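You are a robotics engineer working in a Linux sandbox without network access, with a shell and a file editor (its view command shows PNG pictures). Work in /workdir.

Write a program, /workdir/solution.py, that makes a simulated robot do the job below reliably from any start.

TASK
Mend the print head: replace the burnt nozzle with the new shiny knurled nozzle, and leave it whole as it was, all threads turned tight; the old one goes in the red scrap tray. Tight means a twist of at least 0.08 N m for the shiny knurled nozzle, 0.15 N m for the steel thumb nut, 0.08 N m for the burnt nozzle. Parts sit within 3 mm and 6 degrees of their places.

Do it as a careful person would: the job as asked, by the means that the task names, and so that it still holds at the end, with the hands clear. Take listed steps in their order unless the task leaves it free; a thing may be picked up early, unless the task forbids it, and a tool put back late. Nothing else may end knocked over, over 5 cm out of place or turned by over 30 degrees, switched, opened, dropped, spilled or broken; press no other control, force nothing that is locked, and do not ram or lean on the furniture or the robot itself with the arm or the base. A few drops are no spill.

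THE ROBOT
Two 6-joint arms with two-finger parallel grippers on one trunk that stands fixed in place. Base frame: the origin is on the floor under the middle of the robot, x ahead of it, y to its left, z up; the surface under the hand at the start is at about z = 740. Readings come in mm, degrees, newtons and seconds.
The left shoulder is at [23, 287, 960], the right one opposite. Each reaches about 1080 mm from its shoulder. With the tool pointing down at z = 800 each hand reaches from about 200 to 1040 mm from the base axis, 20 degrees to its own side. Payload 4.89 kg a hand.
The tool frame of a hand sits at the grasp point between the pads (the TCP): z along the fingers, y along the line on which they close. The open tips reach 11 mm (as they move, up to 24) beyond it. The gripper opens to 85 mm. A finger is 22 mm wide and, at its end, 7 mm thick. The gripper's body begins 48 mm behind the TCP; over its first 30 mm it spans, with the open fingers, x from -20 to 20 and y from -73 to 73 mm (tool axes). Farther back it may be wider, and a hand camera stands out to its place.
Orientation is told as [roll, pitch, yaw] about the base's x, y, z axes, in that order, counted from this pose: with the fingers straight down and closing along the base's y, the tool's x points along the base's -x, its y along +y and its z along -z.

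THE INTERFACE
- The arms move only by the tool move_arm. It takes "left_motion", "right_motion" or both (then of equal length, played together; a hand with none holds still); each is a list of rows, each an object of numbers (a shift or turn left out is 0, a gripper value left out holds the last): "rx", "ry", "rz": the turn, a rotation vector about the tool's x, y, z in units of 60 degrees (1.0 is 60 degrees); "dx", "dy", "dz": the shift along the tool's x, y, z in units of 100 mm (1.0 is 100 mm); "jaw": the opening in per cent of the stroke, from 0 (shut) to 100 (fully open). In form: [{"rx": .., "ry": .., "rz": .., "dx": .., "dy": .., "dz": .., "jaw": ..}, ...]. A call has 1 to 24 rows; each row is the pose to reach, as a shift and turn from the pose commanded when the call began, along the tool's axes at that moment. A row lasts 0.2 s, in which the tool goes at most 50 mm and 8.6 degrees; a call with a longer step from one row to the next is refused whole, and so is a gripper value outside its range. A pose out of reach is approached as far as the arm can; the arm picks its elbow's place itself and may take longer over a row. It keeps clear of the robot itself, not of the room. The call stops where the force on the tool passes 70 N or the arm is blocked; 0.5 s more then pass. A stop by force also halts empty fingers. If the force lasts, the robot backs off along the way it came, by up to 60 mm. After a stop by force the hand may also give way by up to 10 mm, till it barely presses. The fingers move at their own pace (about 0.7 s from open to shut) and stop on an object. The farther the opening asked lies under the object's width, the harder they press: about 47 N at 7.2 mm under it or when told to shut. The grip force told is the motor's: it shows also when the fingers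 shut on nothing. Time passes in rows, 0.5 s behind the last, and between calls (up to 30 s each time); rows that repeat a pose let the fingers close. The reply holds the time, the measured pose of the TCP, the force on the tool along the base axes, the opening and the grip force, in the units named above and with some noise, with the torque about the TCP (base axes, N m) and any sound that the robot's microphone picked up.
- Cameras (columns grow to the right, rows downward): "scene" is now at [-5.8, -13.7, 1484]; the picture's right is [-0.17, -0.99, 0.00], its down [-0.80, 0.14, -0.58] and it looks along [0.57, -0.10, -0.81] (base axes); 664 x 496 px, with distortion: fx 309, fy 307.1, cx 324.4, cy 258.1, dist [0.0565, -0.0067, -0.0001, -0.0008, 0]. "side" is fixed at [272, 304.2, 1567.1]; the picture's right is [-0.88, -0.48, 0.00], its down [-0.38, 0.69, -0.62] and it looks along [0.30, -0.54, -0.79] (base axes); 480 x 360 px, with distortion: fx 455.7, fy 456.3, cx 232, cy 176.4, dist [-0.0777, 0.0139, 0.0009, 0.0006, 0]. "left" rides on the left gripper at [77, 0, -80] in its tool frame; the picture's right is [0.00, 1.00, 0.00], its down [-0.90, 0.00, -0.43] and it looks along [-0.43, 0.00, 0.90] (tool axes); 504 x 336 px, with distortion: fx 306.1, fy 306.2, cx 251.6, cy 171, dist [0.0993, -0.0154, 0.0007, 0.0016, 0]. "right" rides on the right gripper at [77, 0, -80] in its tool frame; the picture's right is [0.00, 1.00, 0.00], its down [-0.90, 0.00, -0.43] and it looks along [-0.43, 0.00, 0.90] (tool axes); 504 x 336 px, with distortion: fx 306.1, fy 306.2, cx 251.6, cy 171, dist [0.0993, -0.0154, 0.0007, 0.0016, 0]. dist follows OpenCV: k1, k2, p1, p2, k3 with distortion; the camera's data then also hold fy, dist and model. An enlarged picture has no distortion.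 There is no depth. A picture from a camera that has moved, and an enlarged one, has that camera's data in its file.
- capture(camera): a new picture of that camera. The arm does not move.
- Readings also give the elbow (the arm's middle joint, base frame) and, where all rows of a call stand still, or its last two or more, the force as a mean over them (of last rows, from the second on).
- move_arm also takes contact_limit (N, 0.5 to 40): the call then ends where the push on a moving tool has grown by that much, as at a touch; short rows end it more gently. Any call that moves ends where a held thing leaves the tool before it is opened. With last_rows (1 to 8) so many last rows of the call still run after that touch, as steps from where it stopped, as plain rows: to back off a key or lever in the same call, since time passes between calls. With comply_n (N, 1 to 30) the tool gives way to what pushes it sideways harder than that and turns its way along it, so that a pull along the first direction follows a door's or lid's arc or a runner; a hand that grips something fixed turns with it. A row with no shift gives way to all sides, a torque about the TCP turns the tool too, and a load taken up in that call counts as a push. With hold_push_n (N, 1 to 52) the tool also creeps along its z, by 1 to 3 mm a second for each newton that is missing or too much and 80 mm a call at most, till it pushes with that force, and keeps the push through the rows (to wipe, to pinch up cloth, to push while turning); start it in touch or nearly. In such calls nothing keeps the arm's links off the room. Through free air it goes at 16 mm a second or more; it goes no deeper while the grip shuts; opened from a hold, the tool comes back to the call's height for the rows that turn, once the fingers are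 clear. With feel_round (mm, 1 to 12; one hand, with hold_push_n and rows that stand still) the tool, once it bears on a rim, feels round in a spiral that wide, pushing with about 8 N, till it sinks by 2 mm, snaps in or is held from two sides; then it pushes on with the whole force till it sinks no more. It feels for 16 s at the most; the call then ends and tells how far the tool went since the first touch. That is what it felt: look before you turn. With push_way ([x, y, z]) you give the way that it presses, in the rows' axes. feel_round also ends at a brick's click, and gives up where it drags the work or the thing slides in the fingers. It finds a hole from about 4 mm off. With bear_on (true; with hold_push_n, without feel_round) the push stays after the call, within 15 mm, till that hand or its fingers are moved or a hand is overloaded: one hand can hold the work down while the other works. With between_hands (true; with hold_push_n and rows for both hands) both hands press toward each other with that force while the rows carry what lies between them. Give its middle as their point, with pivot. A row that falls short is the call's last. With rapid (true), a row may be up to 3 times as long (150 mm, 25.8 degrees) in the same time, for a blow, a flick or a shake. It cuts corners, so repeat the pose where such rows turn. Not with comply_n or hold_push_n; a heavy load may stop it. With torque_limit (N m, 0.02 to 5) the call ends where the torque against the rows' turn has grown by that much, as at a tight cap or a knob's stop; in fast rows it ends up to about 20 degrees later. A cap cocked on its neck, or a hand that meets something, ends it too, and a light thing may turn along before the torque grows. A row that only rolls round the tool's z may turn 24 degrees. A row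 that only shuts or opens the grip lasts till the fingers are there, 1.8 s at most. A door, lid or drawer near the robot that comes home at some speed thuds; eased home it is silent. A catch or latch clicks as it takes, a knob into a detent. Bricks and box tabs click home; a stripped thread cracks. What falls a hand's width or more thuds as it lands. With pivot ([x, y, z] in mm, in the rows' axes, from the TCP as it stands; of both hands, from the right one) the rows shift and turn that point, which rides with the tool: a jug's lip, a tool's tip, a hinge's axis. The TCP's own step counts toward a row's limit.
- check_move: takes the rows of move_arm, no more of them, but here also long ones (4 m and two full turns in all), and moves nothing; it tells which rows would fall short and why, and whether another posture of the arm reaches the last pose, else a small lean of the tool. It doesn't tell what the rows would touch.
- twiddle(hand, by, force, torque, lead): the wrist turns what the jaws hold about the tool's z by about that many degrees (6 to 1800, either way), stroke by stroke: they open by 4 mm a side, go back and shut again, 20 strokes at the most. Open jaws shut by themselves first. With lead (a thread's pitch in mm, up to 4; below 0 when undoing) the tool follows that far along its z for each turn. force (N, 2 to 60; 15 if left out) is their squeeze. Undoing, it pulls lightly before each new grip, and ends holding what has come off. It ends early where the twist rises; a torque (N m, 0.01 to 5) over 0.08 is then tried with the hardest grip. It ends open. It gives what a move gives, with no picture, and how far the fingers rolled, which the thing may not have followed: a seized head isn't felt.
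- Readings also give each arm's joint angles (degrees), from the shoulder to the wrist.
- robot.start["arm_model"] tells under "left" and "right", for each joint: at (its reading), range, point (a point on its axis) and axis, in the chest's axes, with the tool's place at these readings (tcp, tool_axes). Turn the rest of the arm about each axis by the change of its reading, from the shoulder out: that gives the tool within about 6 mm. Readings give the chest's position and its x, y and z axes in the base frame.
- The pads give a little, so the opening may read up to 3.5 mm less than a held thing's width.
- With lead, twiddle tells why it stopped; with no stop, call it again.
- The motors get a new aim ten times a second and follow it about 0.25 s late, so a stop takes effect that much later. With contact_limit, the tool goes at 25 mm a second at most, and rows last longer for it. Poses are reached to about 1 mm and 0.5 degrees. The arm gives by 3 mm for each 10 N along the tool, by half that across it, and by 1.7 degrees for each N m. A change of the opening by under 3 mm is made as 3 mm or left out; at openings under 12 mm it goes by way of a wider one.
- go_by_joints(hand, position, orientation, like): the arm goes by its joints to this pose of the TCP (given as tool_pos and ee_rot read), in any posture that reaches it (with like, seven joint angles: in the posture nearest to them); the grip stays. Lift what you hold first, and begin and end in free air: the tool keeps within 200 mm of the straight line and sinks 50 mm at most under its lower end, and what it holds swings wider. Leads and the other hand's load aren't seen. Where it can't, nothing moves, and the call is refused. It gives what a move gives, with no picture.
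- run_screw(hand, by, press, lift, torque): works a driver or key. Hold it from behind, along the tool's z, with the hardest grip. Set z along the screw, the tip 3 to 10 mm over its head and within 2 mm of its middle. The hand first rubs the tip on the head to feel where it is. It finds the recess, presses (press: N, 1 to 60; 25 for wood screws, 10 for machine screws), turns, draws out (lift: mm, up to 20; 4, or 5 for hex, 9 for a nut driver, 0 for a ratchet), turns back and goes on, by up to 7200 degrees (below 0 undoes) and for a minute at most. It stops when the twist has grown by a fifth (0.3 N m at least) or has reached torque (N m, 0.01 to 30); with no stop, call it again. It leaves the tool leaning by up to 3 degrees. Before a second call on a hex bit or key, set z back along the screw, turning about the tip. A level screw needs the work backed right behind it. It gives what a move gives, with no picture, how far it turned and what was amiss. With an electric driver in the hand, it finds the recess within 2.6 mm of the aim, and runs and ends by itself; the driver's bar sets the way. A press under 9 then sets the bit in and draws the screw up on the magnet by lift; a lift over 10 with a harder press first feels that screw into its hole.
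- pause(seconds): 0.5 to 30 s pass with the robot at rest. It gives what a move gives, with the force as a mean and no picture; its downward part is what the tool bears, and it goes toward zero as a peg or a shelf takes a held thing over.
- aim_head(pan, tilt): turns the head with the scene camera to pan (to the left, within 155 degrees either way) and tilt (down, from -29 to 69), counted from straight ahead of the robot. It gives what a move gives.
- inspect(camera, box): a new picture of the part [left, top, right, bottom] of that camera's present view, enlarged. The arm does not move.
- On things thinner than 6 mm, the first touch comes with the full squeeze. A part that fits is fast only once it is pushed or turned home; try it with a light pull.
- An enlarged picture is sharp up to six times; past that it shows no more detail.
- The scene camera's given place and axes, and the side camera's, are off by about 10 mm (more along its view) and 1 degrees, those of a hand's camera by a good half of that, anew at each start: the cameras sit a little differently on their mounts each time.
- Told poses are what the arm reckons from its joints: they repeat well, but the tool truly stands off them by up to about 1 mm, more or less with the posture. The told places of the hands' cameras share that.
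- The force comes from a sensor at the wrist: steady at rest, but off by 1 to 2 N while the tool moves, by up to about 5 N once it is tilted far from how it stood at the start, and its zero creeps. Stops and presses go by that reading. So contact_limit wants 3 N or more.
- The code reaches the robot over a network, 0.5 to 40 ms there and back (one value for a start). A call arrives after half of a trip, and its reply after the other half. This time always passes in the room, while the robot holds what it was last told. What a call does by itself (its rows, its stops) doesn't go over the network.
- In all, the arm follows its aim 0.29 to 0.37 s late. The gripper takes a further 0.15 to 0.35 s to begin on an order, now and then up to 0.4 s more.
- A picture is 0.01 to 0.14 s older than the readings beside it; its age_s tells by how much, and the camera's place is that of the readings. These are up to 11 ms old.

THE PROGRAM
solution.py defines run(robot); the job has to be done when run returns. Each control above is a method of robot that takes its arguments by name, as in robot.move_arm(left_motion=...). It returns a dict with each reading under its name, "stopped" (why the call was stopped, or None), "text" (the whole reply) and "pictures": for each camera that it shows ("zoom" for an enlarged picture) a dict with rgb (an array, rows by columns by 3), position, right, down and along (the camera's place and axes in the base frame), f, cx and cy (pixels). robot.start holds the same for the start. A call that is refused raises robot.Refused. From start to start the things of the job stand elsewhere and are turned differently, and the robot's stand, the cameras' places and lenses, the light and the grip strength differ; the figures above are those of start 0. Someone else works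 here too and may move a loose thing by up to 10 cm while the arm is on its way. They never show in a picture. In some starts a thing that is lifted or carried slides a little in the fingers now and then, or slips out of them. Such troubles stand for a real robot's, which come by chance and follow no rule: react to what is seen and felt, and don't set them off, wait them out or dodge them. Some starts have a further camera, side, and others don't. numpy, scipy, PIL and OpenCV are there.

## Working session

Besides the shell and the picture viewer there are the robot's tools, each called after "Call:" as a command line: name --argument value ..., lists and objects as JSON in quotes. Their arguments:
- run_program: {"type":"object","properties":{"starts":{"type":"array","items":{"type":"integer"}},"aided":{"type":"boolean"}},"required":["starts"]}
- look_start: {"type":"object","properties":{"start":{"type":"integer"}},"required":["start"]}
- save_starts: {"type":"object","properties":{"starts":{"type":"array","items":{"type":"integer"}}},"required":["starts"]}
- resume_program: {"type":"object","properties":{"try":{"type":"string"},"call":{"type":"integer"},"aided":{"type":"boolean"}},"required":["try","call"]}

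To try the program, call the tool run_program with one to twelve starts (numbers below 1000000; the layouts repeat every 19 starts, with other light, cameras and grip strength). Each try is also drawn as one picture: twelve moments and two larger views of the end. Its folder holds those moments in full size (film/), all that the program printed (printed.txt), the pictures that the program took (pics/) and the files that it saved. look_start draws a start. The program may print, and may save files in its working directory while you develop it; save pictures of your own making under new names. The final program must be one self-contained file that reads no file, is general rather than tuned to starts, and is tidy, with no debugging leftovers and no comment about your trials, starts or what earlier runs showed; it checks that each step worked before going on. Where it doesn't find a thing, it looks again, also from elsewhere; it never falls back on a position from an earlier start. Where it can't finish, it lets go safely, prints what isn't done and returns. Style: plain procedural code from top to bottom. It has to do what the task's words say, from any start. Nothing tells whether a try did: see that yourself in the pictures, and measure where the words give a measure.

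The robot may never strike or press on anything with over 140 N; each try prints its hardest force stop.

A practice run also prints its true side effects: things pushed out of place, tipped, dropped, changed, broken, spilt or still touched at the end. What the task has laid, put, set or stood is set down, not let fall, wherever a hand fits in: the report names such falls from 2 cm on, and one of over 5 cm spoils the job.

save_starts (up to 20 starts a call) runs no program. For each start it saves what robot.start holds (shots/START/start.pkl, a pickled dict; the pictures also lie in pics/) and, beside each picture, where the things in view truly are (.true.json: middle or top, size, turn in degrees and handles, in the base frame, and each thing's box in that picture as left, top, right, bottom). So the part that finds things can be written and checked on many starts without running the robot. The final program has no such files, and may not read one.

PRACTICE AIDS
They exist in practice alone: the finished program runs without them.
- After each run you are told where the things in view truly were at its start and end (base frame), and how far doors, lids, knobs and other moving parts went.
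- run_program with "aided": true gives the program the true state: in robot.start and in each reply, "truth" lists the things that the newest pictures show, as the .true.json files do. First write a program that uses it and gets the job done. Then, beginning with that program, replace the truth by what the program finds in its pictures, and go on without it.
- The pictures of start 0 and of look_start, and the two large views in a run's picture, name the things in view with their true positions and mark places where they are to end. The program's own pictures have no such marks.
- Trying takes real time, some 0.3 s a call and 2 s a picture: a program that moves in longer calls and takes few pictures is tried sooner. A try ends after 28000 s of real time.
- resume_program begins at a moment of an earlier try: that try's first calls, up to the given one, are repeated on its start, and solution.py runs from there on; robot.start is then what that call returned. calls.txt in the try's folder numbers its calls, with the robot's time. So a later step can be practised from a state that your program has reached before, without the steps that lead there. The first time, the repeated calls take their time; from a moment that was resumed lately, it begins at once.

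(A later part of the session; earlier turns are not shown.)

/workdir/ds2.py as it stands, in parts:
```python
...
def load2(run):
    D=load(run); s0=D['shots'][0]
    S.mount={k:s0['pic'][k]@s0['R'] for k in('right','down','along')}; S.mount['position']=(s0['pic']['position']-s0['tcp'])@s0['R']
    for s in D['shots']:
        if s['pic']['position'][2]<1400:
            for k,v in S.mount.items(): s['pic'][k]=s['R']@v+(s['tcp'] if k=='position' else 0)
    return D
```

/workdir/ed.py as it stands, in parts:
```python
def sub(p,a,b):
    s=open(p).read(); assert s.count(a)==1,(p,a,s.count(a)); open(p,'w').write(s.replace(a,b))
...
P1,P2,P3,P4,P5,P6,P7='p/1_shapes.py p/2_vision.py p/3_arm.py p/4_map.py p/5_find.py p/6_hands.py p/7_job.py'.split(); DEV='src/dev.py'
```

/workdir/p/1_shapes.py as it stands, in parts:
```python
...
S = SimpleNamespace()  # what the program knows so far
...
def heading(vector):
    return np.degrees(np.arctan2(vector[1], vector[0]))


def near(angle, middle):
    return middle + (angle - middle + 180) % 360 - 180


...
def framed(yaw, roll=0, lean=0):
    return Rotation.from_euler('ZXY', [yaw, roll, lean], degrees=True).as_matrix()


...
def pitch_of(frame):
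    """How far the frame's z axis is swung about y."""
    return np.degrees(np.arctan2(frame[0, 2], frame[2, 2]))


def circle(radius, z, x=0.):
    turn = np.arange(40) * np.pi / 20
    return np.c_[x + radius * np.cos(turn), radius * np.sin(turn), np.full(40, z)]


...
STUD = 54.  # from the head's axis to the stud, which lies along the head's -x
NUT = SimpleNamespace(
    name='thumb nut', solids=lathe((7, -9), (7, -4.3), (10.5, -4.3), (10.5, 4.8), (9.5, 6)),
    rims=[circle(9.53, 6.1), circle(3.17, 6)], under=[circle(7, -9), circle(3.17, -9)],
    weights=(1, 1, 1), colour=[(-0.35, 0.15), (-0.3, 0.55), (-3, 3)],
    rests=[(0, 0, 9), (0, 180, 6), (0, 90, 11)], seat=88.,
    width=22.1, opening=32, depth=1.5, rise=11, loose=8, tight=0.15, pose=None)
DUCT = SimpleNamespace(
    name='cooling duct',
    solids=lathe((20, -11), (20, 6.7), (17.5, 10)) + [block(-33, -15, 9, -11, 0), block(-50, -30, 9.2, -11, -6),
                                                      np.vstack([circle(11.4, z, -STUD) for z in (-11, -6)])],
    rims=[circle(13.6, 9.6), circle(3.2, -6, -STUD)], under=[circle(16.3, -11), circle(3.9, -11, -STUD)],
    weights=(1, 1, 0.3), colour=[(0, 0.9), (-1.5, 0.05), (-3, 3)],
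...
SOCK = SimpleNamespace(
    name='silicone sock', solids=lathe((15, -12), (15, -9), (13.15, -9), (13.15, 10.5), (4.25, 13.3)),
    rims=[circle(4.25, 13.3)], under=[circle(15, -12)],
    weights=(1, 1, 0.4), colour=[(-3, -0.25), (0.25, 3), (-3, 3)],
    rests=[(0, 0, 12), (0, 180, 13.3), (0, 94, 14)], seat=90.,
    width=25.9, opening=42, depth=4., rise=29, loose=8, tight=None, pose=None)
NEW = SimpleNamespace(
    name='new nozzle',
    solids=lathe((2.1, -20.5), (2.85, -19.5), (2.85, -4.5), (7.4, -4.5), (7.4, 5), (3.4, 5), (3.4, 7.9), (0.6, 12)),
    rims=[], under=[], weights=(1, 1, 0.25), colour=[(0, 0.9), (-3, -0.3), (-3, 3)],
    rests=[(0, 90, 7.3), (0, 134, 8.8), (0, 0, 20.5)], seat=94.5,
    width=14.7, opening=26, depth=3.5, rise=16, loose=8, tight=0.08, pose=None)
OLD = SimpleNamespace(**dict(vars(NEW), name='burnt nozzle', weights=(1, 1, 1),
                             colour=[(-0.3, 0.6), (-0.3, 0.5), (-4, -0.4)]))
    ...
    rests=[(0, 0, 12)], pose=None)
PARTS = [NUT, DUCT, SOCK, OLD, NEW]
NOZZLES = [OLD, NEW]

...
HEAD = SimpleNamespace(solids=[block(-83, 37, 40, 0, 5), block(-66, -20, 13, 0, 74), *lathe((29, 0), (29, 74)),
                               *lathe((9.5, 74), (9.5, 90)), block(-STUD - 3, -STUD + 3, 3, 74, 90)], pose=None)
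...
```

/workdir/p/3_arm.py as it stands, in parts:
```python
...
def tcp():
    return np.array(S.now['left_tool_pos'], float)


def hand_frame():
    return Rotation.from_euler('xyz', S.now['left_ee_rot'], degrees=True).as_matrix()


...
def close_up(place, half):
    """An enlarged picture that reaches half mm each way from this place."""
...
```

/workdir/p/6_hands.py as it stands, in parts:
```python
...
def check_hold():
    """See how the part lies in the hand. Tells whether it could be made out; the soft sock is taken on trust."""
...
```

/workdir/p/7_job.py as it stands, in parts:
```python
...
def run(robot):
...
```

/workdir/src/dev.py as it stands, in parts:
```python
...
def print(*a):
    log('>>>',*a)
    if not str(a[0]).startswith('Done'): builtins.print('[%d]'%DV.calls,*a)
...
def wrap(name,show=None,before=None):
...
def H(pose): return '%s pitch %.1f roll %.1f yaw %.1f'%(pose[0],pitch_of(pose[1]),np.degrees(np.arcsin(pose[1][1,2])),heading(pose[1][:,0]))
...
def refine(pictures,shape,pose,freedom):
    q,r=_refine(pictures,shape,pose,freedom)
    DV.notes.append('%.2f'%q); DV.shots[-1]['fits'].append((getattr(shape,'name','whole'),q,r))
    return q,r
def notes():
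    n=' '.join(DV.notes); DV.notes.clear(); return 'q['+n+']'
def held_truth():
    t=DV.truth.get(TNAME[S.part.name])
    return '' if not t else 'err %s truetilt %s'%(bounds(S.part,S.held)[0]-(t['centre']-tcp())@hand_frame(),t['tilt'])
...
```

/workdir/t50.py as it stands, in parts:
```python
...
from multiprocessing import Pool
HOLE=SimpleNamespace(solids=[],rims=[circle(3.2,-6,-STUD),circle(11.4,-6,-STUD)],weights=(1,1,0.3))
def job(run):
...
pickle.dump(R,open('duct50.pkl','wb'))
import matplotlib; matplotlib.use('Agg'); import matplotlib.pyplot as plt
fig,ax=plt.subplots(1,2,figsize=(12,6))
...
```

```bash
cd /workdir && cat p/7_*.py; cat ds2.py; cat src/dev.py; cat mk.sh
```

```text
# ---------------------------------------------------------------- the steps of the job

def on_head(pose):
    return pose[0][2] > S.table + 50


def take_off(part):
    """Take a part off the head and set it on the table."""
    if not S.failures or on_head(locate(part)):
        take(part)
        set_aside()
        if on_head(locate(part)):
            raise Trouble(f'the {part.name} is still on the head')


def in_tray(pose):
    place, frame = TRAY.pose
    return (np.abs((pose[0] - place) @ frame) < [38, 33, 20]).all()


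def scrap(part):
    """Put a part in the scrap tray, unless it is seen to lie there."""
    if S.failures or not on_head(part.pose):
        locate(part)
    locate(TRAY)
    if in_tray(part.pose):
        return
    take(part)
    travel(TRAY.pose[0], S.angles[0])
    if not still_there(TRAY):
        locate(TRAY)
    check_hold()
    floor, lean = TRAY.pose[0] - 8 * UP, landing_lean(part, S.held[1])
    points = obstacles(heights(part), floor)
    options = [landing(part, floor, (yaw, 0, lean + more), points)
               for more in (0, -30, 30) for yaw in range(0, 360, 15)]
    set_down([(score - abs(angles[2] - lean), hand, angles) for score, hand, angles, _ in options])
    if not in_tray(locate(part)):
        raise Trouble(f'the {part.name} is not in the tray')


def fetch(part):
    """Take a part in a grip that will do to put it on the head, turning or moving it on the table as needed."""
    for attempt in range(4):
        take(part)
        if fits(part, S.held[1]):
            return
        set_aside(shun=30 * attempt)
        locate(part)
    raise Trouble(f'no good grip on the {part.name} was found')


def lower_onto_seat(part):
    """Line the held part up over its seat, lower it till it rests there and let go of it."""
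    seat, seat_frame = seat_of(part)
    yaw = heading(seat_frame[:, 0]) if part in (DUCT, NUT) else middle_yaw(seat)
    if tilt_of(S.held[1]) > 45:  # it lies across the fingers, so the hand has to lie level
        carry(seat + 70 * way(yaw + 85), yaw + 85, SAFE)
        check_hold()
        move(S.aim, S.angles + [0, 0, 90])
        move(np.r_[(seat - framed(*S.angles) @ S.held[0])[:2], S.aim[2]])
    else:
        carry(seat, yaw)
    move(seat + (part.rise + 8) * UP - framed(*S.angles) @ S.held[0])
    for nudge in (0, -1, 1):
        if not (check_hold() and fits(part, S.held[1])):
            raise Trouble(f'the {part.name} has slid in the fingers')
        angles = S.angles * [1, 0, 0] + [0, 0, -pitch_of(S.held[1]) if part in (NEW, DUCT) else 0]
        if part is DUCT:
            angles[0] = near(yaw + nudge - heading(S.held[1][:, 0]), angles[0])
        home = seat - framed(*angles) @ S.held[0]
        move(home + (part.rise + 4) * UP, angles)
        move(home - 3 * UP, step=2, contact_limit=15 if part is SOCK else 5)
        if tcp()[2] - home[2] > part.loose and part.tight:
            down = (-UP @ hand_frame() @ TOOL).tolist()
            act('move_arm', left_motion=[{}] * 3, hold_push_n=8, feel_round=4, push_way=down)
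            take_bearings()
        if tcp()[2] - home[2] <= part.loose:
            return release()
        move(home + (part.rise + 8) * UP, step=5)
    raise Trouble(f'the {part.name} does not go onto its seat')


def tighten(part):
    """Screw a part down, with the fingers following it, then prove its twist with the wrist's sensor."""
    reach_for_seated(part)
    home = seat_of(part)[0] - hold_from_above(part)
    for _ in range(5):
        if twist(by=1800, force=15, lead=1, torque=1.5 * part.tight):
            break
        move(np.r_[home[:2], min(S.aim[2], home[2] + 3)], S.angles * [1, 0, 0])
    else:
        raise Trouble(f'the {part.name} does not draw tight')
    move(home, S.angles * [1, 0, 0], step=2)
    close_on(part)
    slack, twists = S.now['left_moment'][2], [0]
    while max(twists) < 1.5 * part.tight and len(twists) < 9:
        move(S.aim, S.angles - [3, 0, 0])
        twists.append(S.now['left_moment'][2] - slack)
    jaws(part.opening)
    if max(twists) < 1.2 * part.tight:
        raise Trouble(f'the {part.name} bore only {max(twists):.2f} N m')


def press_sock():
    """Press the sock home with the finger tips on either side of the nozzle's tip."""
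    home = seat_of(SOCK)[0] + (13.3 + tip_reach(10)) * UP
    travel(home, S.angles[0], jaw=10)
    move(np.r_[home[:2], SOCK.pose[0][2] + 13.3 + tip_reach(10) + 6])
    move(home - 15 * UP, step=1, contact_limit=38)
    if 'snap' not in S.now['text']:
        act('move_arm', left_motion=[{}] * 8, hold_push_n=50)
        take_bearings()
    move(home + 20 * UP, jaw=20)


def at_home(part, pose):
    seat, frame = seat_of(part)
    aligned = part is not DUCT or abs(near(heading(pose[1][:, 0]) - heading(frame[:, 0]), 0)) < 4
    upright = part.tight or tilt_of(pose[1]) < 5
    down = abs(pose[0][2] - seat[2]) < (4 if part is DUCT else 2.2)
    return on_seat(part, pose) and aligned and upright and down


def put_on(part):
    """Put a part on the head and make it fast."""
    if not at_home(part, locate(part)):
        fetch(part)
        lower_onto_seat(part)
    if part.tight:
        tighten(part)
    if part is SOCK:
        press_sock()
    part.pose = seat_of(part)
    if not at_home(part, locate(part)):
        raise Trouble(f'the {part.name} does not sit home')


def fallen_pose(part):
    """Where a part that has slipped out most likely is: back on its seat, or on the table under the hand."""
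    place = tcp() + hand_frame() @ S.held[0]
    if apart(place, seat_of(part)[0]) < 10:
        return seat_of(part)
    roll, lean, level = part.rests[0]
    return np.r_[place[:2], S.table + level], framed(0, roll, lean)


def let_go():
    """Set down whatever is in the hand and rise clear. Tells whether that worked."""
    for _ in range(4):
        try:
            if S.part and holding():
                set_aside()
            elif S.part:
                S.part.pose = fallen_pose(S.part)
                S.part = S.held = None
            if holding():
                jaws(min(jaw_width() + 10, 85))
            if tcp()[2] < S.table + 100:
                move(S.aim + 30 * hand_frame()[:, 2], contact_limit=15)
            travel(S.aim, S.angles[0], 220)
            return True
        except (Trouble, S.robot.Refused) as trouble:
            print(f'While letting go: {trouble}.')
    return False


def park_right_arm():
    frame = Rotation.from_euler('xyz', S.now['right_ee_rot'], degrees=True).as_matrix() @ TOOL
    shift = (np.array([400., -560., 1100.]) - S.now['right_tool_pos']) @ frame / 100
    act('move_arm', right_motion=[dict(zip(('dx', 'dy', 'dz'), (shift * i / 20).tolist())) for i in range(1, 21)])


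def get_ready(robot):
    """Forget all, note how the hand's camera is mounted, and put the right arm out of the way."""
    vars(S).update(robot=robot, now=robot.start, table=740., mount_error=np.zeros(6), first_bare=None,
                   part=None, held=None, tried=[], failures=0, aim=np.zeros(3), angles=np.zeros(3))
    for thing in PARTS + [TRAY, HEAD]:
        thing.pose = None
    take_bearings()
    S.camera = act('capture', camera='left')['pictures']['left']
    S.mount = {key: np.array(S.camera[key]) @ hand_frame() for key in ('right', 'down', 'along')}
    S.mount['position'] = (S.camera['position'] - tcp()) @ hand_frame()
    park_right_arm()


def run(robot):
    get_ready(robot)
    steps = [('find and measure the head', measure_head),
             ('find the new nozzle', locate, NEW),
             ('take off the thumb nut', take_off, NUT),
             ('take off the cooling duct', take_off, DUCT),
             ('take off the silicone sock', take_off, SOCK),
             ('put the burnt nozzle in the scrap tray', scrap, OLD),
             ('screw in the new nozzle', put_on, NEW),
             ('press on the silicone sock', put_on, SOCK),
             ('put on the cooling duct', put_on, DUCT),
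             ('screw on the thumb nut', put_on, NUT),
             ('see that the burnt nozzle lies in the scrap tray', scrap, OLD)]
    while steps and S.failures < 8:
        words, step, *part = steps[0]
        try:
            step(*part)
        except (Trouble, robot.Refused) as trouble:
            print(f'Could not {words}: {trouble}.')
            S.failures += 1
            if not let_go():
                break
        else:
            print(f'Done: {words}.')
            steps, S.failures = steps[1:], 0
    let_go()
    if steps:
        print('Not done: ' + '; '.join(words for words, *_ in steps) + '.')
import sys,time,glob,pickle,warnings
exec(''.join(open(f).read() for f in sorted(glob.glob('/workdir/p/[1-9]*.py'))))
np.set_printoptions(precision=2,suppress=True,linewidth=170)
S.mount_error=np.zeros(6); S.table=740.
def load(run):
    D=pickle.load(open(f'runs/{run}/data.pkl','rb'))
    for s in D['shots']:
        s['pic']['rgb']=cv2.imdecode(s['pic'].pop('png'),1)
        for k in ('position','right','down','along'): s['pic'][k]=np.array(s['pic'][k],float)
    return D
RUNS=['016_start%d'%s for s in (0,3,13,14,15,16,17)]+['015_start%d'%s for s in (3,7,10)]
CAL=pickle.load(open('cal1.pkl','rb'))
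TN={'steel thumb nut':NUT,'cooling duct':DUCT,'silicone sock':SOCK,'burnt nozzle':OLD,'shiny knurled nozzle':NEW}
def draw(picture,shape,pose,im=None,col=(0,255,0)):
    im=picture['rgb'].copy() if im is None else im
    p,n=outline(picture,shape,pose)
    for u in project(picture,pose[0]+p@pose[1].T): cv2.circle(im,tuple(int(x) for x in np.rint(u*16)),14,col,-1,cv2.LINE_AA,4)
    return im
def sheet(ims,cols,out='m.png',size=(504,336),labels=None):
    W,H=size; rows=(len(ims)+cols-1)//cols; M=np.zeros((rows*H,cols*W,3),np.uint8)
    for k,i in enumerate(ims):
        f=min(W/i.shape[1],H/i.shape[0]); i=cv2.resize(i,None,fx=f,fy=f,interpolation=cv2.INTER_AREA if f<1 else cv2.INTER_CUBIC)[:H,:W]
        M[k//cols*H:k//cols*H+i.shape[0],k%cols*W:k%cols*W+i.shape[1]]=i
        if labels: cv2.putText(M,labels[k],(k%cols*W+3,k//cols*H+13),0,0.45,(255,0,255),1)
    cv2.imwrite(out,M[:,:,::-1])
def load2(run):
    D=load(run); s0=D['shots'][0]
    S.mount={k:s0['pic'][k]@s0['R'] for k in('right','down','along')}; S.mount['position']=(s0['pic']['position']-s0['tcp'])@s0['R']
    for s in D['shots']:
        if s['pic']['position'][2]<1400:
            for k,v in S.mount.items(): s['pic'][k]=s['R']@v+(s['tcp'] if k=='position' else 0)
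    return D


# ================================================================= dev harness
import pickle, traceback, time as _time, builtins
np.set_printoptions(precision=2,suppress=True,linewidth=170)
DV=SimpleNamespace(calls=0,truth={},shots=[],log=open('log.txt','w'),maps=[],notes=[],ctx=[],inject={})
def log(*a): builtins.print('[%d %.0f]'%(DV.calls,S.now['time_s']),*a,file=DV.log,flush=True)
def print(*a):
    log('>>>',*a)
    if not str(a[0]).startswith('Done'): builtins.print('[%d]'%DV.calls,*a)
TNAME={'thumb nut':'steel thumb nut','cooling duct':'cooling duct','silicone sock':'silicone sock','burnt nozzle':'burnt nozzle','new nozzle':'shiny knurled nozzle','scrap tray':'scrap tray'}
def truth_err(thing,pose):
    t=DV.truth.get(TNAME.get(getattr(thing,'name',''),''))
    if not t or pose is None: return ''
    return 'err %s truetilt %s'%(bounds(thing,pose)[0]-t['centre'],t['tilt'])
_act=act
def act(control,**a):
    DV.calls+=1
    if DV.calls>2500: raise RuntimeError('too many calls')
    r=_act(control,**a)
    for t in r.get('truth') or []: DV.truth[t['name']]=t
    if control in('capture','inspect'):
        pic=r['pictures']['zoom' if control=='inspect' else a['camera']]
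        p={k:v for k,v in pic.items() if k!='rgb'}; p['png']=cv2.imencode('.png',pic['rgb'])[1]
        DV.shots.append(dict(tag=' '.join(DV.ctx[-2:]),pic=p,tcp=tcp(),R=hand_frame(),w=jaw_width(),truth=dict(DV.truth),call=DV.calls,err=S.mount_error.copy(),held=S.held,head=HEAD.pose,fits=[]))
    else:
        ex=[l for l in r['text'].split('\n') if not l.startswith(('left_','right_','chest','head pan','time_s','left joints','right joints'))]
        if ex and ex!=['every row is in reach']: log('   ',control,' | '.join(ex).replace('the force on the tool changed by as much as was asked; the commanded pose now lies on the row\'s line, as far along as the tool got','touch')[:300],'F',S.now['left_contact_force'],'M',S.now['left_moment'][2],'w',jaw_width(),'z',tcp()[2],(tcp()-HEAD.pose[0]).round() if 'left the tool' in r['text'] else '')
    return r
def wrap(name,show=None,before=None):
    f=globals()[name]
    def g(*a,**k):
        DV.ctx.append(name+(':'+a[0].name if a and hasattr(a[0],'name') else ''))
        if before: before(*a,**k)
        try: r=f(*a,**k)
        finally: tag=DV.ctx.pop()
        if show:
            x=show(r,*a,**k)
            if x is not None: log(tag,x)
        return r
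    globals()[name]=g
def P(pose): return None if pose is None else '%s tilt %.1f az %.0f yaw %.1f'%(pose[0]-(HEAD.pose[0] if HEAD.pose else 0),tilt_of(pose[1]),heading(pose[1][:,2]),heading(pose[1][:,0]))
def H(pose): return '%s pitch %.1f roll %.1f yaw %.1f'%(pose[0],pitch_of(pose[1]),np.degrees(np.arcsin(pose[1][1,2])),heading(pose[1][:,0]))
_refine=refine
def refine(pictures,shape,pose,freedom):
    q,r=_refine(pictures,shape,pose,freedom)
    DV.notes.append('%.2f'%q); DV.shots[-1]['fits'].append((getattr(shape,'name','whole'),q,r))
    return q,r
def notes():
    n=' '.join(DV.notes); DV.notes.clear(); return 'q['+n+']'
def held_truth():
    t=DV.truth.get(TNAME[S.part.name])
    return '' if not t else 'err %s truetilt %s'%(bounds(S.part,S.held)[0]-(t['centre']-tcp())@hand_frame(),t['tilt'])
wrap('find_head',lambda r:(P(HEAD.pose),HEAD.pose[0],notes()))
wrap('calibrate',lambda r,p,d:(S.mount_error,HEAD.pose[0],round(heading(HEAD.pose[1][:,0]),2)))
wrap('examine',lambda r,t,p:'%s -> %s %s %s'%((p-HEAD.pose[0]).round(),P(r),notes(),truth_err(t,r)))
def keep_map(r,c):
    DV.maps.append(dict(call=DV.calls,bare=np.packbits(S.bare),colours=S.colours.astype(np.float16),clutter=S.clutter.astype(np.uint16),head=HEAD.pose,tone=S.table_tone,truth=dict(DV.truth))); return S.table_tone
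wrap('survey',keep_map)
wrap('likely_places',lambda r,t:([(x-HEAD.pose[0])[:2].round().tolist() for x in r[:5]],'true',(np.array(DV.truth[TNAME[t.name]]['centre'])-HEAD.pose[0]).round() if TNAME[t.name] in DV.truth else ''))
wrap('first_in_reach',lambda r,*a:'score %.1f hand %s angles %s %s'%(r[0],r[1]-HEAD.pose[0],np.array(r[2]),(H(r[3])+' gap %.1f'%r[4] if len(r)>4 else r[3]) if len(r)>3 else ''))
wrap('still_there',lambda r,t:'%s %s %s'%(r,notes(),truth_err(t,t.pose)))
wrap('pick_up',lambda r,p:'%s w %.1f %s %s'%(H(S.held),jaw_width(),notes(),held_truth()))
wrap('check_hold',lambda r:'%s %s w %.1f gf %.0f %s %s'%(r,H(S.held),jaw_width(),S.now['left_finger_force'],notes(),held_truth()))
wrap('release',None,lambda:log('release',S.part.name,'low %.1f'%(lowest_point(S.part,(tcp()+hand_frame()@S.held[0],hand_frame()@S.held[1]))-S.table),'at',tcp()+hand_frame()@S.held[0]-seat_of(S.part)[0]))
wrap('push_clear',lambda r,p:'F %s'%S.now['left_contact_force']); wrap('topple_duct',lambda r:'')
for n in('pull_off','lower_onto_seat','press_sock','measure_head'): wrap(n)
wrap('tighten',lambda r,p:'')
wrap('free_height',lambda r,a,b:DV.notes.append('h%.0f'%r)); _fh=free_height
wrap('carry',lambda r,*a:'%s to %s %s'%(S.part.name,(tcp()-HEAD.pose[0]).round(),notes()))
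_move=move
def move(place,angles=None,*a,**k):
    r=_move(place,angles,*a,**k)
    if DV.ctx and DV.ctx[-1].startswith('tighten') and jaw_width()<24 and angles is not None: log('   proof',S.now['left_moment'][2],jaw_width())
    return r
_run=run
def run(robot):
    DV.truth={t['name']:t for t in robot.start.get('truth') or []}; DV.truth0=dict(DV.truth)
    try: _run(robot)
    except Exception: traceback.print_exc(); traceback.print_exc(file=DV.log)
    pickle.dump(dict(shots=DV.shots,maps=DV.maps,truth0=DV.truth0),open('data.pkl','wb'))
#!/bin/sh
# mk.sh [extra files] : build solution.py
cd /workdir; cat p/[1-9]*.py "$@" > solution.py; python3 -m py_compile solution.py && wc -l solution.py
```

```bash
cd /workdir && python3 -c "import matplotlib; print(matplotlib.__version__)"; python3 - <<'E'
s=open('t50.py').read()
s=s.replace("rims=[circle(3.2,-6,-STUD),circle(11.4,-6,-STUD)],weights","rims=[circle(3.2,-6,-STUD),circle(11.4,-6,-STUD)],under=[circle(3.2,-6,-STUD),circle(11.4,-6,-STUD)],weights")
s=s[:s.index("import matplotlib")]+'''
for r in R: print(r[0],r[1],' '.join('%6.2f'%x for x in r[2:]), 'MISS' if r[2]>3.5 else '')
'''
open('t50.py','w').write(s)
E
timeout 550 python3 t50.py
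```

```text
41100 0   0.60  -0.13  -0.11  -0.73   0.36 
41102 0   1.10  -0.86   0.16   0.17   0.36 
41104 0   1.40  -0.09   0.03  -0.27   0.38 
41105 0   1.00  -0.79   0.09  -0.06   0.63 
41107 0   0.90  -0.35  -0.16  -0.43  -0.28 
41110 0   1.80  -0.62   0.00  -0.49  -0.20 
42111 0   0.00  -0.45   0.08  -0.49   0.15 
42112 0  -0.10  -0.28  -0.03  -0.17  -0.25 
42113 0   0.60  -0.37  -0.09  -0.06  -0.67 
42114 0   2.00  -0.05  -0.07  -0.27  -0.30 
42115 0  -0.10  -0.51  -0.00   0.06   0.16 
42116 0   0.80  -0.48   0.08  -0.51   0.17 
42117 0   0.20  -0.07  -0.20  -0.42  -0.34 
42118 0   8.40  -0.49  -0.05  -0.55  -0.47 MISS
42118 1   8.30  -0.33  -0.94  -0.55  -0.47 MISS
42118 2  -0.50   0.52   0.79  -0.55  -0.47 
42119 0   1.50   0.02  -0.05   0.16   0.11 
42120 0   8.10  -0.65  -0.09   0.01  -0.25 MISS
42120 1   8.30  -0.49  -0.99   0.01  -0.25 MISS
42120 2  -0.50   0.49   0.79   0.01  -0.25 
44121 0  -0.20  -0.73   0.09   0.35   0.04 
44122 0   0.50  -0.01  -0.04   0.11   0.01 
44123 0   8.50  -0.65  -0.09   0.87  -0.16 MISS
44123 1   8.30   0.32  -1.02   0.87  -0.16 MISS
44123 2  -0.70   0.83   0.61   0.87  -0.16 
44124 0   0.00  -1.03   0.13  -0.66   0.36 
44125 0  -0.30  -0.36  -0.04  -0.28   0.22 
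44126 0  -0.70  -0.01   0.04  -0.05   0.39 
44127 0   2.10   0.07  -0.11   0.45  -0.35 
44128 0   1.60   0.50   0.14  -0.12   0.75 
44129 0  -1.20  -0.33   0.02   0.26   0.20 
44202 0  16.30  -0.98  -0.01  -0.03   0.39 MISS
44202 1   9.70  -0.87  -0.99  -0.03   0.39 MISS
44202 2  16.50  -0.65   1.00  -0.03   0.39 MISS
44202 0  13.90  -0.76  -0.09  -0.03   0.39 MISS
44202 1   1.70  -0.81  -0.95  -0.03   0.39 
44204 0   0.60  -0.62  -0.01   0.10   0.18 
44210 0   6.20  -1.12  -0.09  -0.35  -0.14 MISS
44210 1   8.50  -0.22  -1.01  -0.35  -0.14 MISS
44210 2  -0.30  -0.02   0.80  -0.35  -0.14 
47123 0   7.50  -0.87   0.04  -0.39   0.37 MISS
47123 1   7.50  -0.75   1.03  -0.39   0.37 MISS
47123 2   7.50   0.63  -1.16  -0.39   0.37 MISS
47123 0   9.30  -0.93  -0.02  -0.39   0.37 MISS
47123 1   7.90   0.09   0.85  -0.39   0.37 MISS
47123 2   8.00   0.66  -1.15  -0.39   0.37 MISS
47123 0   7.90  -0.97   0.07  -0.39   0.37 MISS
47123 1   7.90  -0.95   1.05  -0.39   0.37 MISS
47123 2   7.70   0.57  -1.09  -0.39   0.37 MISS
47123 0   8.10  -0.79  -0.01  -0.39   0.37 MISS
47123 1  -0.30   0.20   0.89  -0.39   0.37 
47125 0   8.80  -0.89   0.01   0.10  -0.29 MISS
47125 1   8.80  -0.45   0.97   0.10  -0.29 MISS
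47125 2   8.60  -0.14  -1.16   0.10  -0.29 MISS
47125 0   0.50   0.01  -0.03   0.10  -0.29 
47126 0  16.40   0.55  -0.11  -0.65   0.65 MISS
47126 1  16.10   0.53   0.86  -0.65   0.65 MISS
47126 2  16.80   0.36  -0.96  -0.65   0.65 MISS
47126 0  -0.50  -0.17   0.00  -0.65   0.65 
47130 0  -0.60  -0.37  -0.17  -0.50  -0.00 
47131 0  10.80  -0.86  -0.03   0.32   0.21 MISS
47131 1   0.70  -0.67   0.95   0.32   0.21 
47132 0   0.60  -0.10   0.05   0.16   0.05 
47133 0  -0.20  -0.57   0.01   0.50   0.14 
47134 0   0.00  -0.76  -0.02  -0.41  -0.26 
47135 0  -0.10  -0.62  -0.17  -0.19  -0.28 
47136 0  -0.10  -0.72  -0.18  -0.61   0.05 Traceback (most recent call last):
  File "<string>", line 1, in <module>
    import matplotlib; print(matplotlib.__version__)
    ^^^^^^^^^^^^^^^^^
ModuleNotFoundError: No module named 'matplotlib'
```

```bash
cd /workdir && cat ed.py && python3 - <<'E'
exec(open('ed.py').read())
sub(P1,"""PARTS = [NUT, DUCT, SOCK, OLD, NEW]
""","""TAB = SimpleNamespace(solids=[], rims=[circle(3.2, -6, -STUD), circle(11.4, -6, -STUD)], weights=DUCT.weights)
PARTS = [NUT, DUCT, SOCK, OLD, NEW]
""")
sub(P7,"""def lower_onto_seat(part):
""","""def sight_tab():
    \"\"\"Touch up the held duct's place along the pads by the hole in its tab, which lies right under the camera.\"\"\"
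    place, frame = S.held
    picture = {**close_up(tcp() + hand_frame() @ (place + frame @ [-STUD, 0, -6]), 15), **S.mount}
    quality, (seen, _) = refine([picture], TAB, S.held, [1, 1, 0, 0, 0, 0])
    if quality > 0.25:
        S.held = np.r_[seen[0], place[1:]], frame


def lower_onto_seat(part):
""")
sub(P7,"""    for nudge in (0, -1, 1):
""","""    for nudge in (0, -0.7, 0.7):
""")
sub(P7,"""        if part is DUCT:
            angles[0] = near(""","""        if part is DUCT:
            sight_tab()
            angles[0] = near(""")
sub(DEV,"wrap('release',None","wrap('sight_tab',lambda r:'%s %s %s'%(H(S.held),notes(),held_truth()))\nwrap('release',None")
E
./mk.sh src/dev.py; grep -n "check_hold\|touch" runs/047_start123/log.txt | sed -n 1,60p | cut -c1-220
```

```text
def sub(p,a,b):
    s=open(p).read(); assert s.count(a)==1,(p,a,s.count(a)); open(p,'w').write(s.replace(a,b))
def between(p,a,b,new):
    s=open(p).read(); i=s.index(a); j=s.index(b,i) if b else len(s); open(p,'w').write(s[:i]+new+s[j:])
P1,P2,P3,P4,P5,P6,P7='p/1_shapes.py p/2_vision.py p/3_arm.py p/4_map.py p/5_find.py p/6_hands.py p/7_job.py'.split(); DEV='src/dev.py'
1453 solution.py
4:[39 63]     move_arm stopped in row 13 (left hand): touch F [-0.1, 0.5, 0.7] M 0.02 w 0.0 z 857.4 
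15:[66 292] check_hold True [  0.     0.   -17.89] pitch 0.5 roll 0.4 yaw 0.0 w 22.0 gf 50 q[0.64 0.64] err [-0.34  0.16  1.91] truetilt 0
18:[72 303]     move_arm stopped in row 21 (left hand): touch F [0.0, 0.4, 0.4] M 0.01 w 22.0 z 768.8 
23:[88 331] check_hold True [  0.    0.  -17.1] pitch -1.1 roll 0.2 yaw -0.3 w 39.9 gf 49 q[0.59 0.59] err [ 0.64  0.16 -1.07] truetilt 0
26:[95 352]     move_arm stopped in row 21 (left hand): touch F [0.4, 0.9, 0.6] M 0.02 w 39.9 z 768.2 
32:[109 383] check_hold True [ -0.    -0.   -19.57] pitch 0.0 roll 0.0 yaw 0.0 w 25.9 gf 40 q[] err [-0.09 -0.24 -0.72] truetilt 0
35:[117 397]     move_arm stopped in row 3 (left hand): touch F [0.0, 0.4, 0.7] M 0.01 w 25.9 z 771.2 
44:[143 568] check_hold True [ -0.     0.   -17.42] pitch 1.1 roll 0.1 yaw -0.1 w 14.7 gf 50 q[0.70 0.70] err [-0.03  0.94  0.13] truetilt 1
47:[149 581]     move_arm stopped in row 21 (left hand): touch F [0.1, 0.2, 0.2] M 0.02 w 14.7 z 783.3 
56:[178 636] check_hold True [  4.35   0.   -17.44] pitch -91.7 roll 0.0 yaw -8.7 w 14.7 gf 42 q[0.67 0.67] err [-0.02  0.84  0.57] truetilt 90
57:[182 642] check_hold True [  4.35   0.   -17.44] pitch -91.8 roll -0.0 yaw -6.0 w 14.7 gf 42 q[0.65 0.65] err [0.52 0.26 0.39] truetilt 0
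58:[184 646]     move_arm stopped in row 10 (left hand): touch F [-0.1, -0.8, 2.7] M -0.07 w 14.7 z 842.7 
74:[226 827] check_hold True [  0.38  -0.   -19.71] pitch -0.4 roll 0.3 yaw 64.5 w 17.8 gf 5 q[] err [-0.05 -0.11 -0.66] truetilt 0
84:[265 907] check_hold True [ -0.28   0.   -16.91] pitch -1.8 roll 0.3 yaw -0.2 w 39.9 gf 40 q[0.57 0.58] err [ 0.22  0.44 -0.29] truetilt 0
85:[267 914]     move_arm stopped in row 17 (left hand): touch F [-0.1, 0.7, 0.9] M -0.01 w 39.9 z 850.5 
86:[269 916] check_hold True [ -0.28   0.   -16.91] pitch 4.5 roll 0.4 yaw -0.3 w 39.9 gf 40 q[0.59 0.58] err [-0.03  0.6  -0.01] truetilt 7
87:[271 922]     move_arm stopped in row 17 (left hand): touch F [0.2, 1.2, 0.4] M 0.02 w 39.9 z 850.5 
88:[273 924] check_hold True [ -0.28   0.   -16.91] pitch 10.4 roll 0.2 yaw -0.3 w 39.9 gf 40 q[0.53 0.53] err [-0.01  0.52 -0.59] truetilt 7
89:[275 930]     move_arm stopped in row 17 (left hand): touch F [-0.1, 1.5, 0.4] M -0.01 w 39.9 z 850.5 
92:[279 935] check_hold True [ -0.28   0.   -16.91] pitch 17.1 roll 0.1 yaw -0.5 w 39.9 gf 40 q[0.43 0.51] err [ 0.08  0.16 -0.21] truetilt 18
95:[285 953]     move_arm stopped in row 21 (left hand): touch F [1.0, -0.5, -0.1] M 0.0 w 39.9 z 768.0 
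102:[310 1004] check_hold True [ -0.33   0.   -17.27] pitch -1.5 roll 0.2 yaw 0.1 w 39.9 gf 49 q[0.58 0.58] err [ 0.52  0.43 -0.31] truetilt 0
103:[312 1010]     move_arm stopped in row 17 (left hand): touch F [0.2, 0.6, -0.4] M 0.0 w 39.9 z 852.3 
104:[314 1012] check_hold True [ -0.33   0.   -17.27] pitch 4.7 roll 0.2 yaw 0.0 w 39.9 gf 49 q[0.60 0.59] err [-0.1   0.54 -0.09] truetilt 7
105:[316 1018]     move_arm stopped in row 17 (left hand): touch F [0.3, 0.3, 0.2] M 0.01 w 39.9 z 850.9 
106:[318 1020] check_hold True [ -0.33   0.   -17.27] pitch 10.7 roll 0.3 yaw 0.1 w 39.9 gf 49 q[0.53 0.53] err [-0.22  0.99 -0.74] truetilt 8
107:[320 1026]     move_arm stopped in row 17 (left hand): touch F [0.2, 0.9, -0.2] M 0.02 w 39.9 z 851.0 
110:[324 1031] check_hold True [ -0.33   0.   -17.27] pitch 17.3 roll 0.2 yaw -0.1 w 39.9 gf 50 q[0.39 0.54] err [-0.26  0.89 -0.97] truetilt 18
113:[330 1049]     move_arm stopped in row 21 (left hand): touch F [0.9, -0.4, 0.0] M 0.01 w 39.9 z 768.1 
120:[355 1099] check_hold True [ -0.45   0.   -17.17] pitch -1.6 roll 0.1 yaw -0.3 w 39.9 gf 40 q[0.60 0.61] err [ 0.87  0.25 -0.82] truetilt 0
121:[357 1105]     move_arm stopped in row 16 (left hand): touch F [0.0, 1.4, 0.3] M 0.01 w 39.9 z 850.9 
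122:[359 1107] check_hold True [ -0.45   0.   -17.17] pitch 4.9 roll 0.4 yaw -0.5 w 39.9 gf 41 q[0.60 0.60] err [-0.11  0.45 -0.01] truetilt 8
123:[361 1114]     move_arm stopped in row 18 (left hand): touch F [0.2, 0.9, 0.9] M 0.07 w 39.9 z 850.9 
124:[363 1116] check_hold True [ -0.45   0.   -17.17] pitch 11.0 roll 0.6 yaw -0.6 w 39.9 gf 40 q[0.53 0.53] err [-0.65  0.76 -0.48] truetilt 8
125:[365 1122]     move_arm stopped in row 17 (left hand): touch F [-0.2, 1.3, 0.9] M 0.0 w 39.9 z 850.7 
128:[369 1127] check_hold True [ -0.45   0.   -17.17] pitch 17.9 roll 0.6 yaw -0.9 w 39.9 gf 40 q[0.40 0.53] err [-0.06  0.12  0.05] truetilt 19
131:[375 1145]     move_arm stopped in row 21 (left hand): touch F [0.2, -1.0, 0.7] M 0.03 w 39.9 z 768.0 
138:[400 1195] check_hold True [  0.58   0.   -16.91] pitch -1.9 roll 0.5 yaw 0.6 w 39.9 gf 49 q[0.58 0.58] err [ 0.58 -0.12 -0.02] truetilt 0
139:[402 1201]     move_arm stopped in row 17 (left hand): touch F [-0.8, 0.0, 0.0] M 0.0 w 39.9 z 851.1 
140:[404 1204] check_hold True [  0.58   0.   -16.91] pitch 4.3 roll 0.5 yaw 0.5 w 39.9 gf 49 q[0.57 0.57] err [-0.22  0.06 -0.11] truetilt 8
141:[406 1210]     move_arm stopped in row 21 (left hand): touch F [-0.8, 0.4, -0.1] M 0.02 w 39.9 z 842.7 
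150:[433 1264] check_hold True [ -0.85   0.   -17.77] pitch 0.9 roll 0.2 yaw -35.9 w 21.7 gf 44 q[0.68 0.68] err [ 0.59  0.23 -0.17] truetilt 0
151:[435 1268]     move_arm stopped in row 6 (left hand): touch F [-0.6, 0.4, 0.2] M 0.03 w 21.7 z 851.3 
```

```bash
cd /workdir && cat > t51.py <<'E'
exec(open('ds2.py').read())
import re
from multiprocessing import Pool
def job(run):
    global close_up
    D=load2(run); L=open(f'runs/{run}/log.txt').read(); out=[]; last=-99
    touch={int(a):float(b) for a,b in re.findall(r'\[(\d+) \d+\].*touch F.* z ([\d.]+)',L)}
    for s in D['shots']:
        if not(s['tag'].endswith('check_hold') and s['fits'] and s['fits'][0][0]=='cooling duct'): continue
        if 'lower_onto' not in s['tag'] or s['call']+2 not in touch: continue
        k=s['call']-last==4; last=s['call']
        if k: continue
        S.mount_error=s['err']; HEAD.pose=s['head']; S.table=HEAD.pose[0][2]; S.part=DUCT; S.held=s['held']
        S.now={'left_tool_pos':s['tcp'],'left_ee_rot':Rotation.from_matrix(s['R']).as_euler('xyz',degrees=True),'left_gripper_width':40,'left_finger_force':40}
        close_up=lambda *a:s['pic']; check_hold(); pic={**s['pic'],**S.mount}
        est=S.held; q,(seen,_)=refine([pic],TAB,est,[1,1,0,0,0,0])
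        level=(s['held'][0],framed(heading(est[1][:,0])))
        q2,(seen2,_)=refine([pic],TAB,level,[1,1,0,0,0,0])
        f=framed(-heading(est[1][:,0]),0,-pitch_of(est[1]))
        d2=f@(seen2+level[1]@[-STUD,0,-11]-est[0])-[-STUD,0,-11]
        t=s['truth'].get('cooling duct',{})
        out.append((run[1:3]+run[-3:],touch[s['call']+2]-843,pitch_of(est[1]),t.get('tilt',-1),q,*(seen-est[0])[:2],q2,*d2[:2],s['held'][0][0],est[0][2]))
    return out
runs=[r[5:] for r in sorted(glob.glob('runs/04[1247]_start*'))]
with Pool(2) as p: R=sum(p.map(job,runs),[])
print('run    z   pitch true    q   dx   dy    q2   dx2  dy2  heldx heldz')
for r in sorted(R,key=lambda r:r[8]): print(r[0],' '.join('%6.2f'%x for x in r[1:]), 'MISS' if r[1]>3.5 else '')
E
timeout 550 python3 t51.py
```

```text
run    z   pitch true    q   dx   dy    q2   dx2  dy2  heldx heldz
44202  16.30  -1.68   0.00   0.45  -1.07   0.09   0.47  -1.38   0.12  -0.30 -18.71 MISS
44129  -1.20  -4.80   4.00   0.51  -0.35   0.09   0.46  -1.28  -0.28   0.09 -16.57 
47125   8.80  -1.62   0.00   0.52  -0.81   0.07   0.50  -1.22  -0.00   0.20 -17.35 MISS
44210   6.20  -1.07   1.00   0.50  -0.73   0.01   0.51  -1.21  -0.06   0.03 -16.78 MISS
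47123   7.90  -1.64   0.00   0.47  -0.81   0.03   0.49  -1.15   0.03  -0.45 -17.17 MISS
47123   9.30  -1.51   0.00   0.47  -0.87   0.02   0.46  -1.13  -0.01  -0.33 -17.27 MISS
47123   7.50  -1.81   0.00   0.45  -0.81   0.05   0.48  -1.09  -0.05  -0.28 -16.91 MISS
44124   0.00  -1.03   0.00   0.42  -0.88   0.18   0.44  -1.07   0.09   0.82 -17.20 
47123   8.10  -1.90   0.00   0.44  -0.72   0.07   0.45  -1.06   0.03   0.58 -16.91 MISS
41110   1.80  -1.72   0.00   0.50  -0.62   0.11   0.48  -1.02   0.18   0.29 -16.60 
44204   0.60  -1.34   0.00   0.43  -0.66   0.02   0.48  -0.96   0.06  -0.01 -17.89 
47134   0.00  -1.66   0.00   0.44  -0.73  -0.03   0.47  -0.95  -0.03   0.01 -16.80 
44202  13.90  -1.37   0.00   0.48  -0.65  -0.01   0.47  -0.94   0.19  -0.04 -17.64 MISS
44121  -0.20  -0.95   0.00   0.41  -0.76   0.18   0.43  -0.89  -0.01   0.17 -17.17 
47131  10.80  -0.97   0.00   0.51  -0.74   0.02   0.50  -0.88  -0.01  -0.23 -17.23 MISS
41105   1.00  -1.22   0.00   0.47  -0.64   0.10   0.49  -0.87   0.05  -0.29 -17.14 
41102   1.10  -1.35   0.00   0.44  -0.68   0.12   0.44  -0.86   0.08   0.02 -17.79 
42120   8.10  -1.46   0.00   0.50  -0.59  -0.05   0.50  -0.85  -0.17  -0.08 -17.07 MISS
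44123   8.50  -1.68   0.00   0.44  -0.56  -0.11   0.47  -0.84  -0.07  -0.12 -17.01 MISS
47133  -0.20  -1.73   0.00   0.46  -0.56   0.05   0.49  -0.84   0.06   0.26 -17.16 
47136  -0.10  -0.50   0.00   0.47  -0.72  -0.02   0.47  -0.83  -0.24   0.03 -16.73 
41107   0.90  -1.97   0.00   0.49  -0.29  -0.18   0.42  -0.79  -0.13   0.19 -16.84 
42115  -0.10  -1.52   0.00   0.52  -0.41   0.07   0.52  -0.75   0.10   0.09 -16.61 
44125  -0.30  -1.52   0.00   0.51  -0.36  -0.01   0.49  -0.71  -0.03  -0.59 -16.58 
47135  -0.10  -1.36   0.00   0.50  -0.47  -0.13   0.50  -0.70  -0.21   0.16 -16.96 
42112  -0.10  -1.54   0.00   0.49  -0.27   0.01   0.50  -0.65  -0.04  -0.12 -17.44 
42113   0.60  -1.62   0.00   0.53  -0.22  -0.10   0.52  -0.63  -0.30  -0.26 -16.98 
42111   0.00  -1.48   0.00   0.48  -0.42   0.13   0.50  -0.61  -0.04  -0.15 -17.04 
47130  -0.60  -1.37   0.00   0.44  -0.37  -0.13   0.47  -0.60  -0.19  -0.84 -17.06 
42118   8.40  -1.32   0.00   0.47  -0.41  -0.04   0.48  -0.58  -0.03   0.17 -16.95 MISS
42116   0.80  -1.37   0.00   0.43  -0.31   0.18   0.48  -0.53  -0.01  -0.61 -16.68 
41100   0.60  -1.14   0.00   0.42  -0.10  -0.09   0.44  -0.40  -0.02   0.42 -18.38 
42114   2.00  -1.49   0.00   0.50   0.08  -0.03   0.49  -0.40  -0.16  -0.06 -18.34 
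47125   0.50  -1.79   0.00   0.50   0.09  -0.01   0.44  -0.35  -0.09  -0.27 -16.79 
47132   0.60  -1.56   0.00   0.50   0.08   0.06   0.47  -0.25  -0.01  -0.43 -17.12 
42117   0.20  -0.87   0.00   0.50  -0.03  -0.13   0.48  -0.25  -0.26  -0.24 -16.77 
44126  -0.70  -1.29   0.00   0.44  -0.05   0.06   0.45  -0.23   0.13  -0.04 -17.24 
47126  -0.50  -1.14   0.00   0.45  -0.01   0.05   0.45  -0.17  -0.03  -0.17 -16.61 
44122   0.50  -1.49   0.00   0.48   0.05  -0.05   0.50  -0.14  -0.11   0.26 -17.32 
41104   1.40  -1.49   0.00   0.48   0.14   0.03   0.51  -0.07  -0.13  -0.15 -17.17 
42119   1.50  -1.43   0.00   0.49   0.22  -0.04   0.49   0.00  -0.16  -0.53 -17.02 
44127   2.10  -1.22   0.00   0.53   0.27  -0.11   0.53   0.02  -0.21  -0.57 -17.35 
47126  16.40  -0.98   0.00   0.47   0.75  -0.03   0.46   0.58  -0.06  -0.36 -17.85 MISS
44128   1.60   0.98   0.00   0.44   0.77   0.28   0.45   0.98   0.09  -0.18 -17.30 
```

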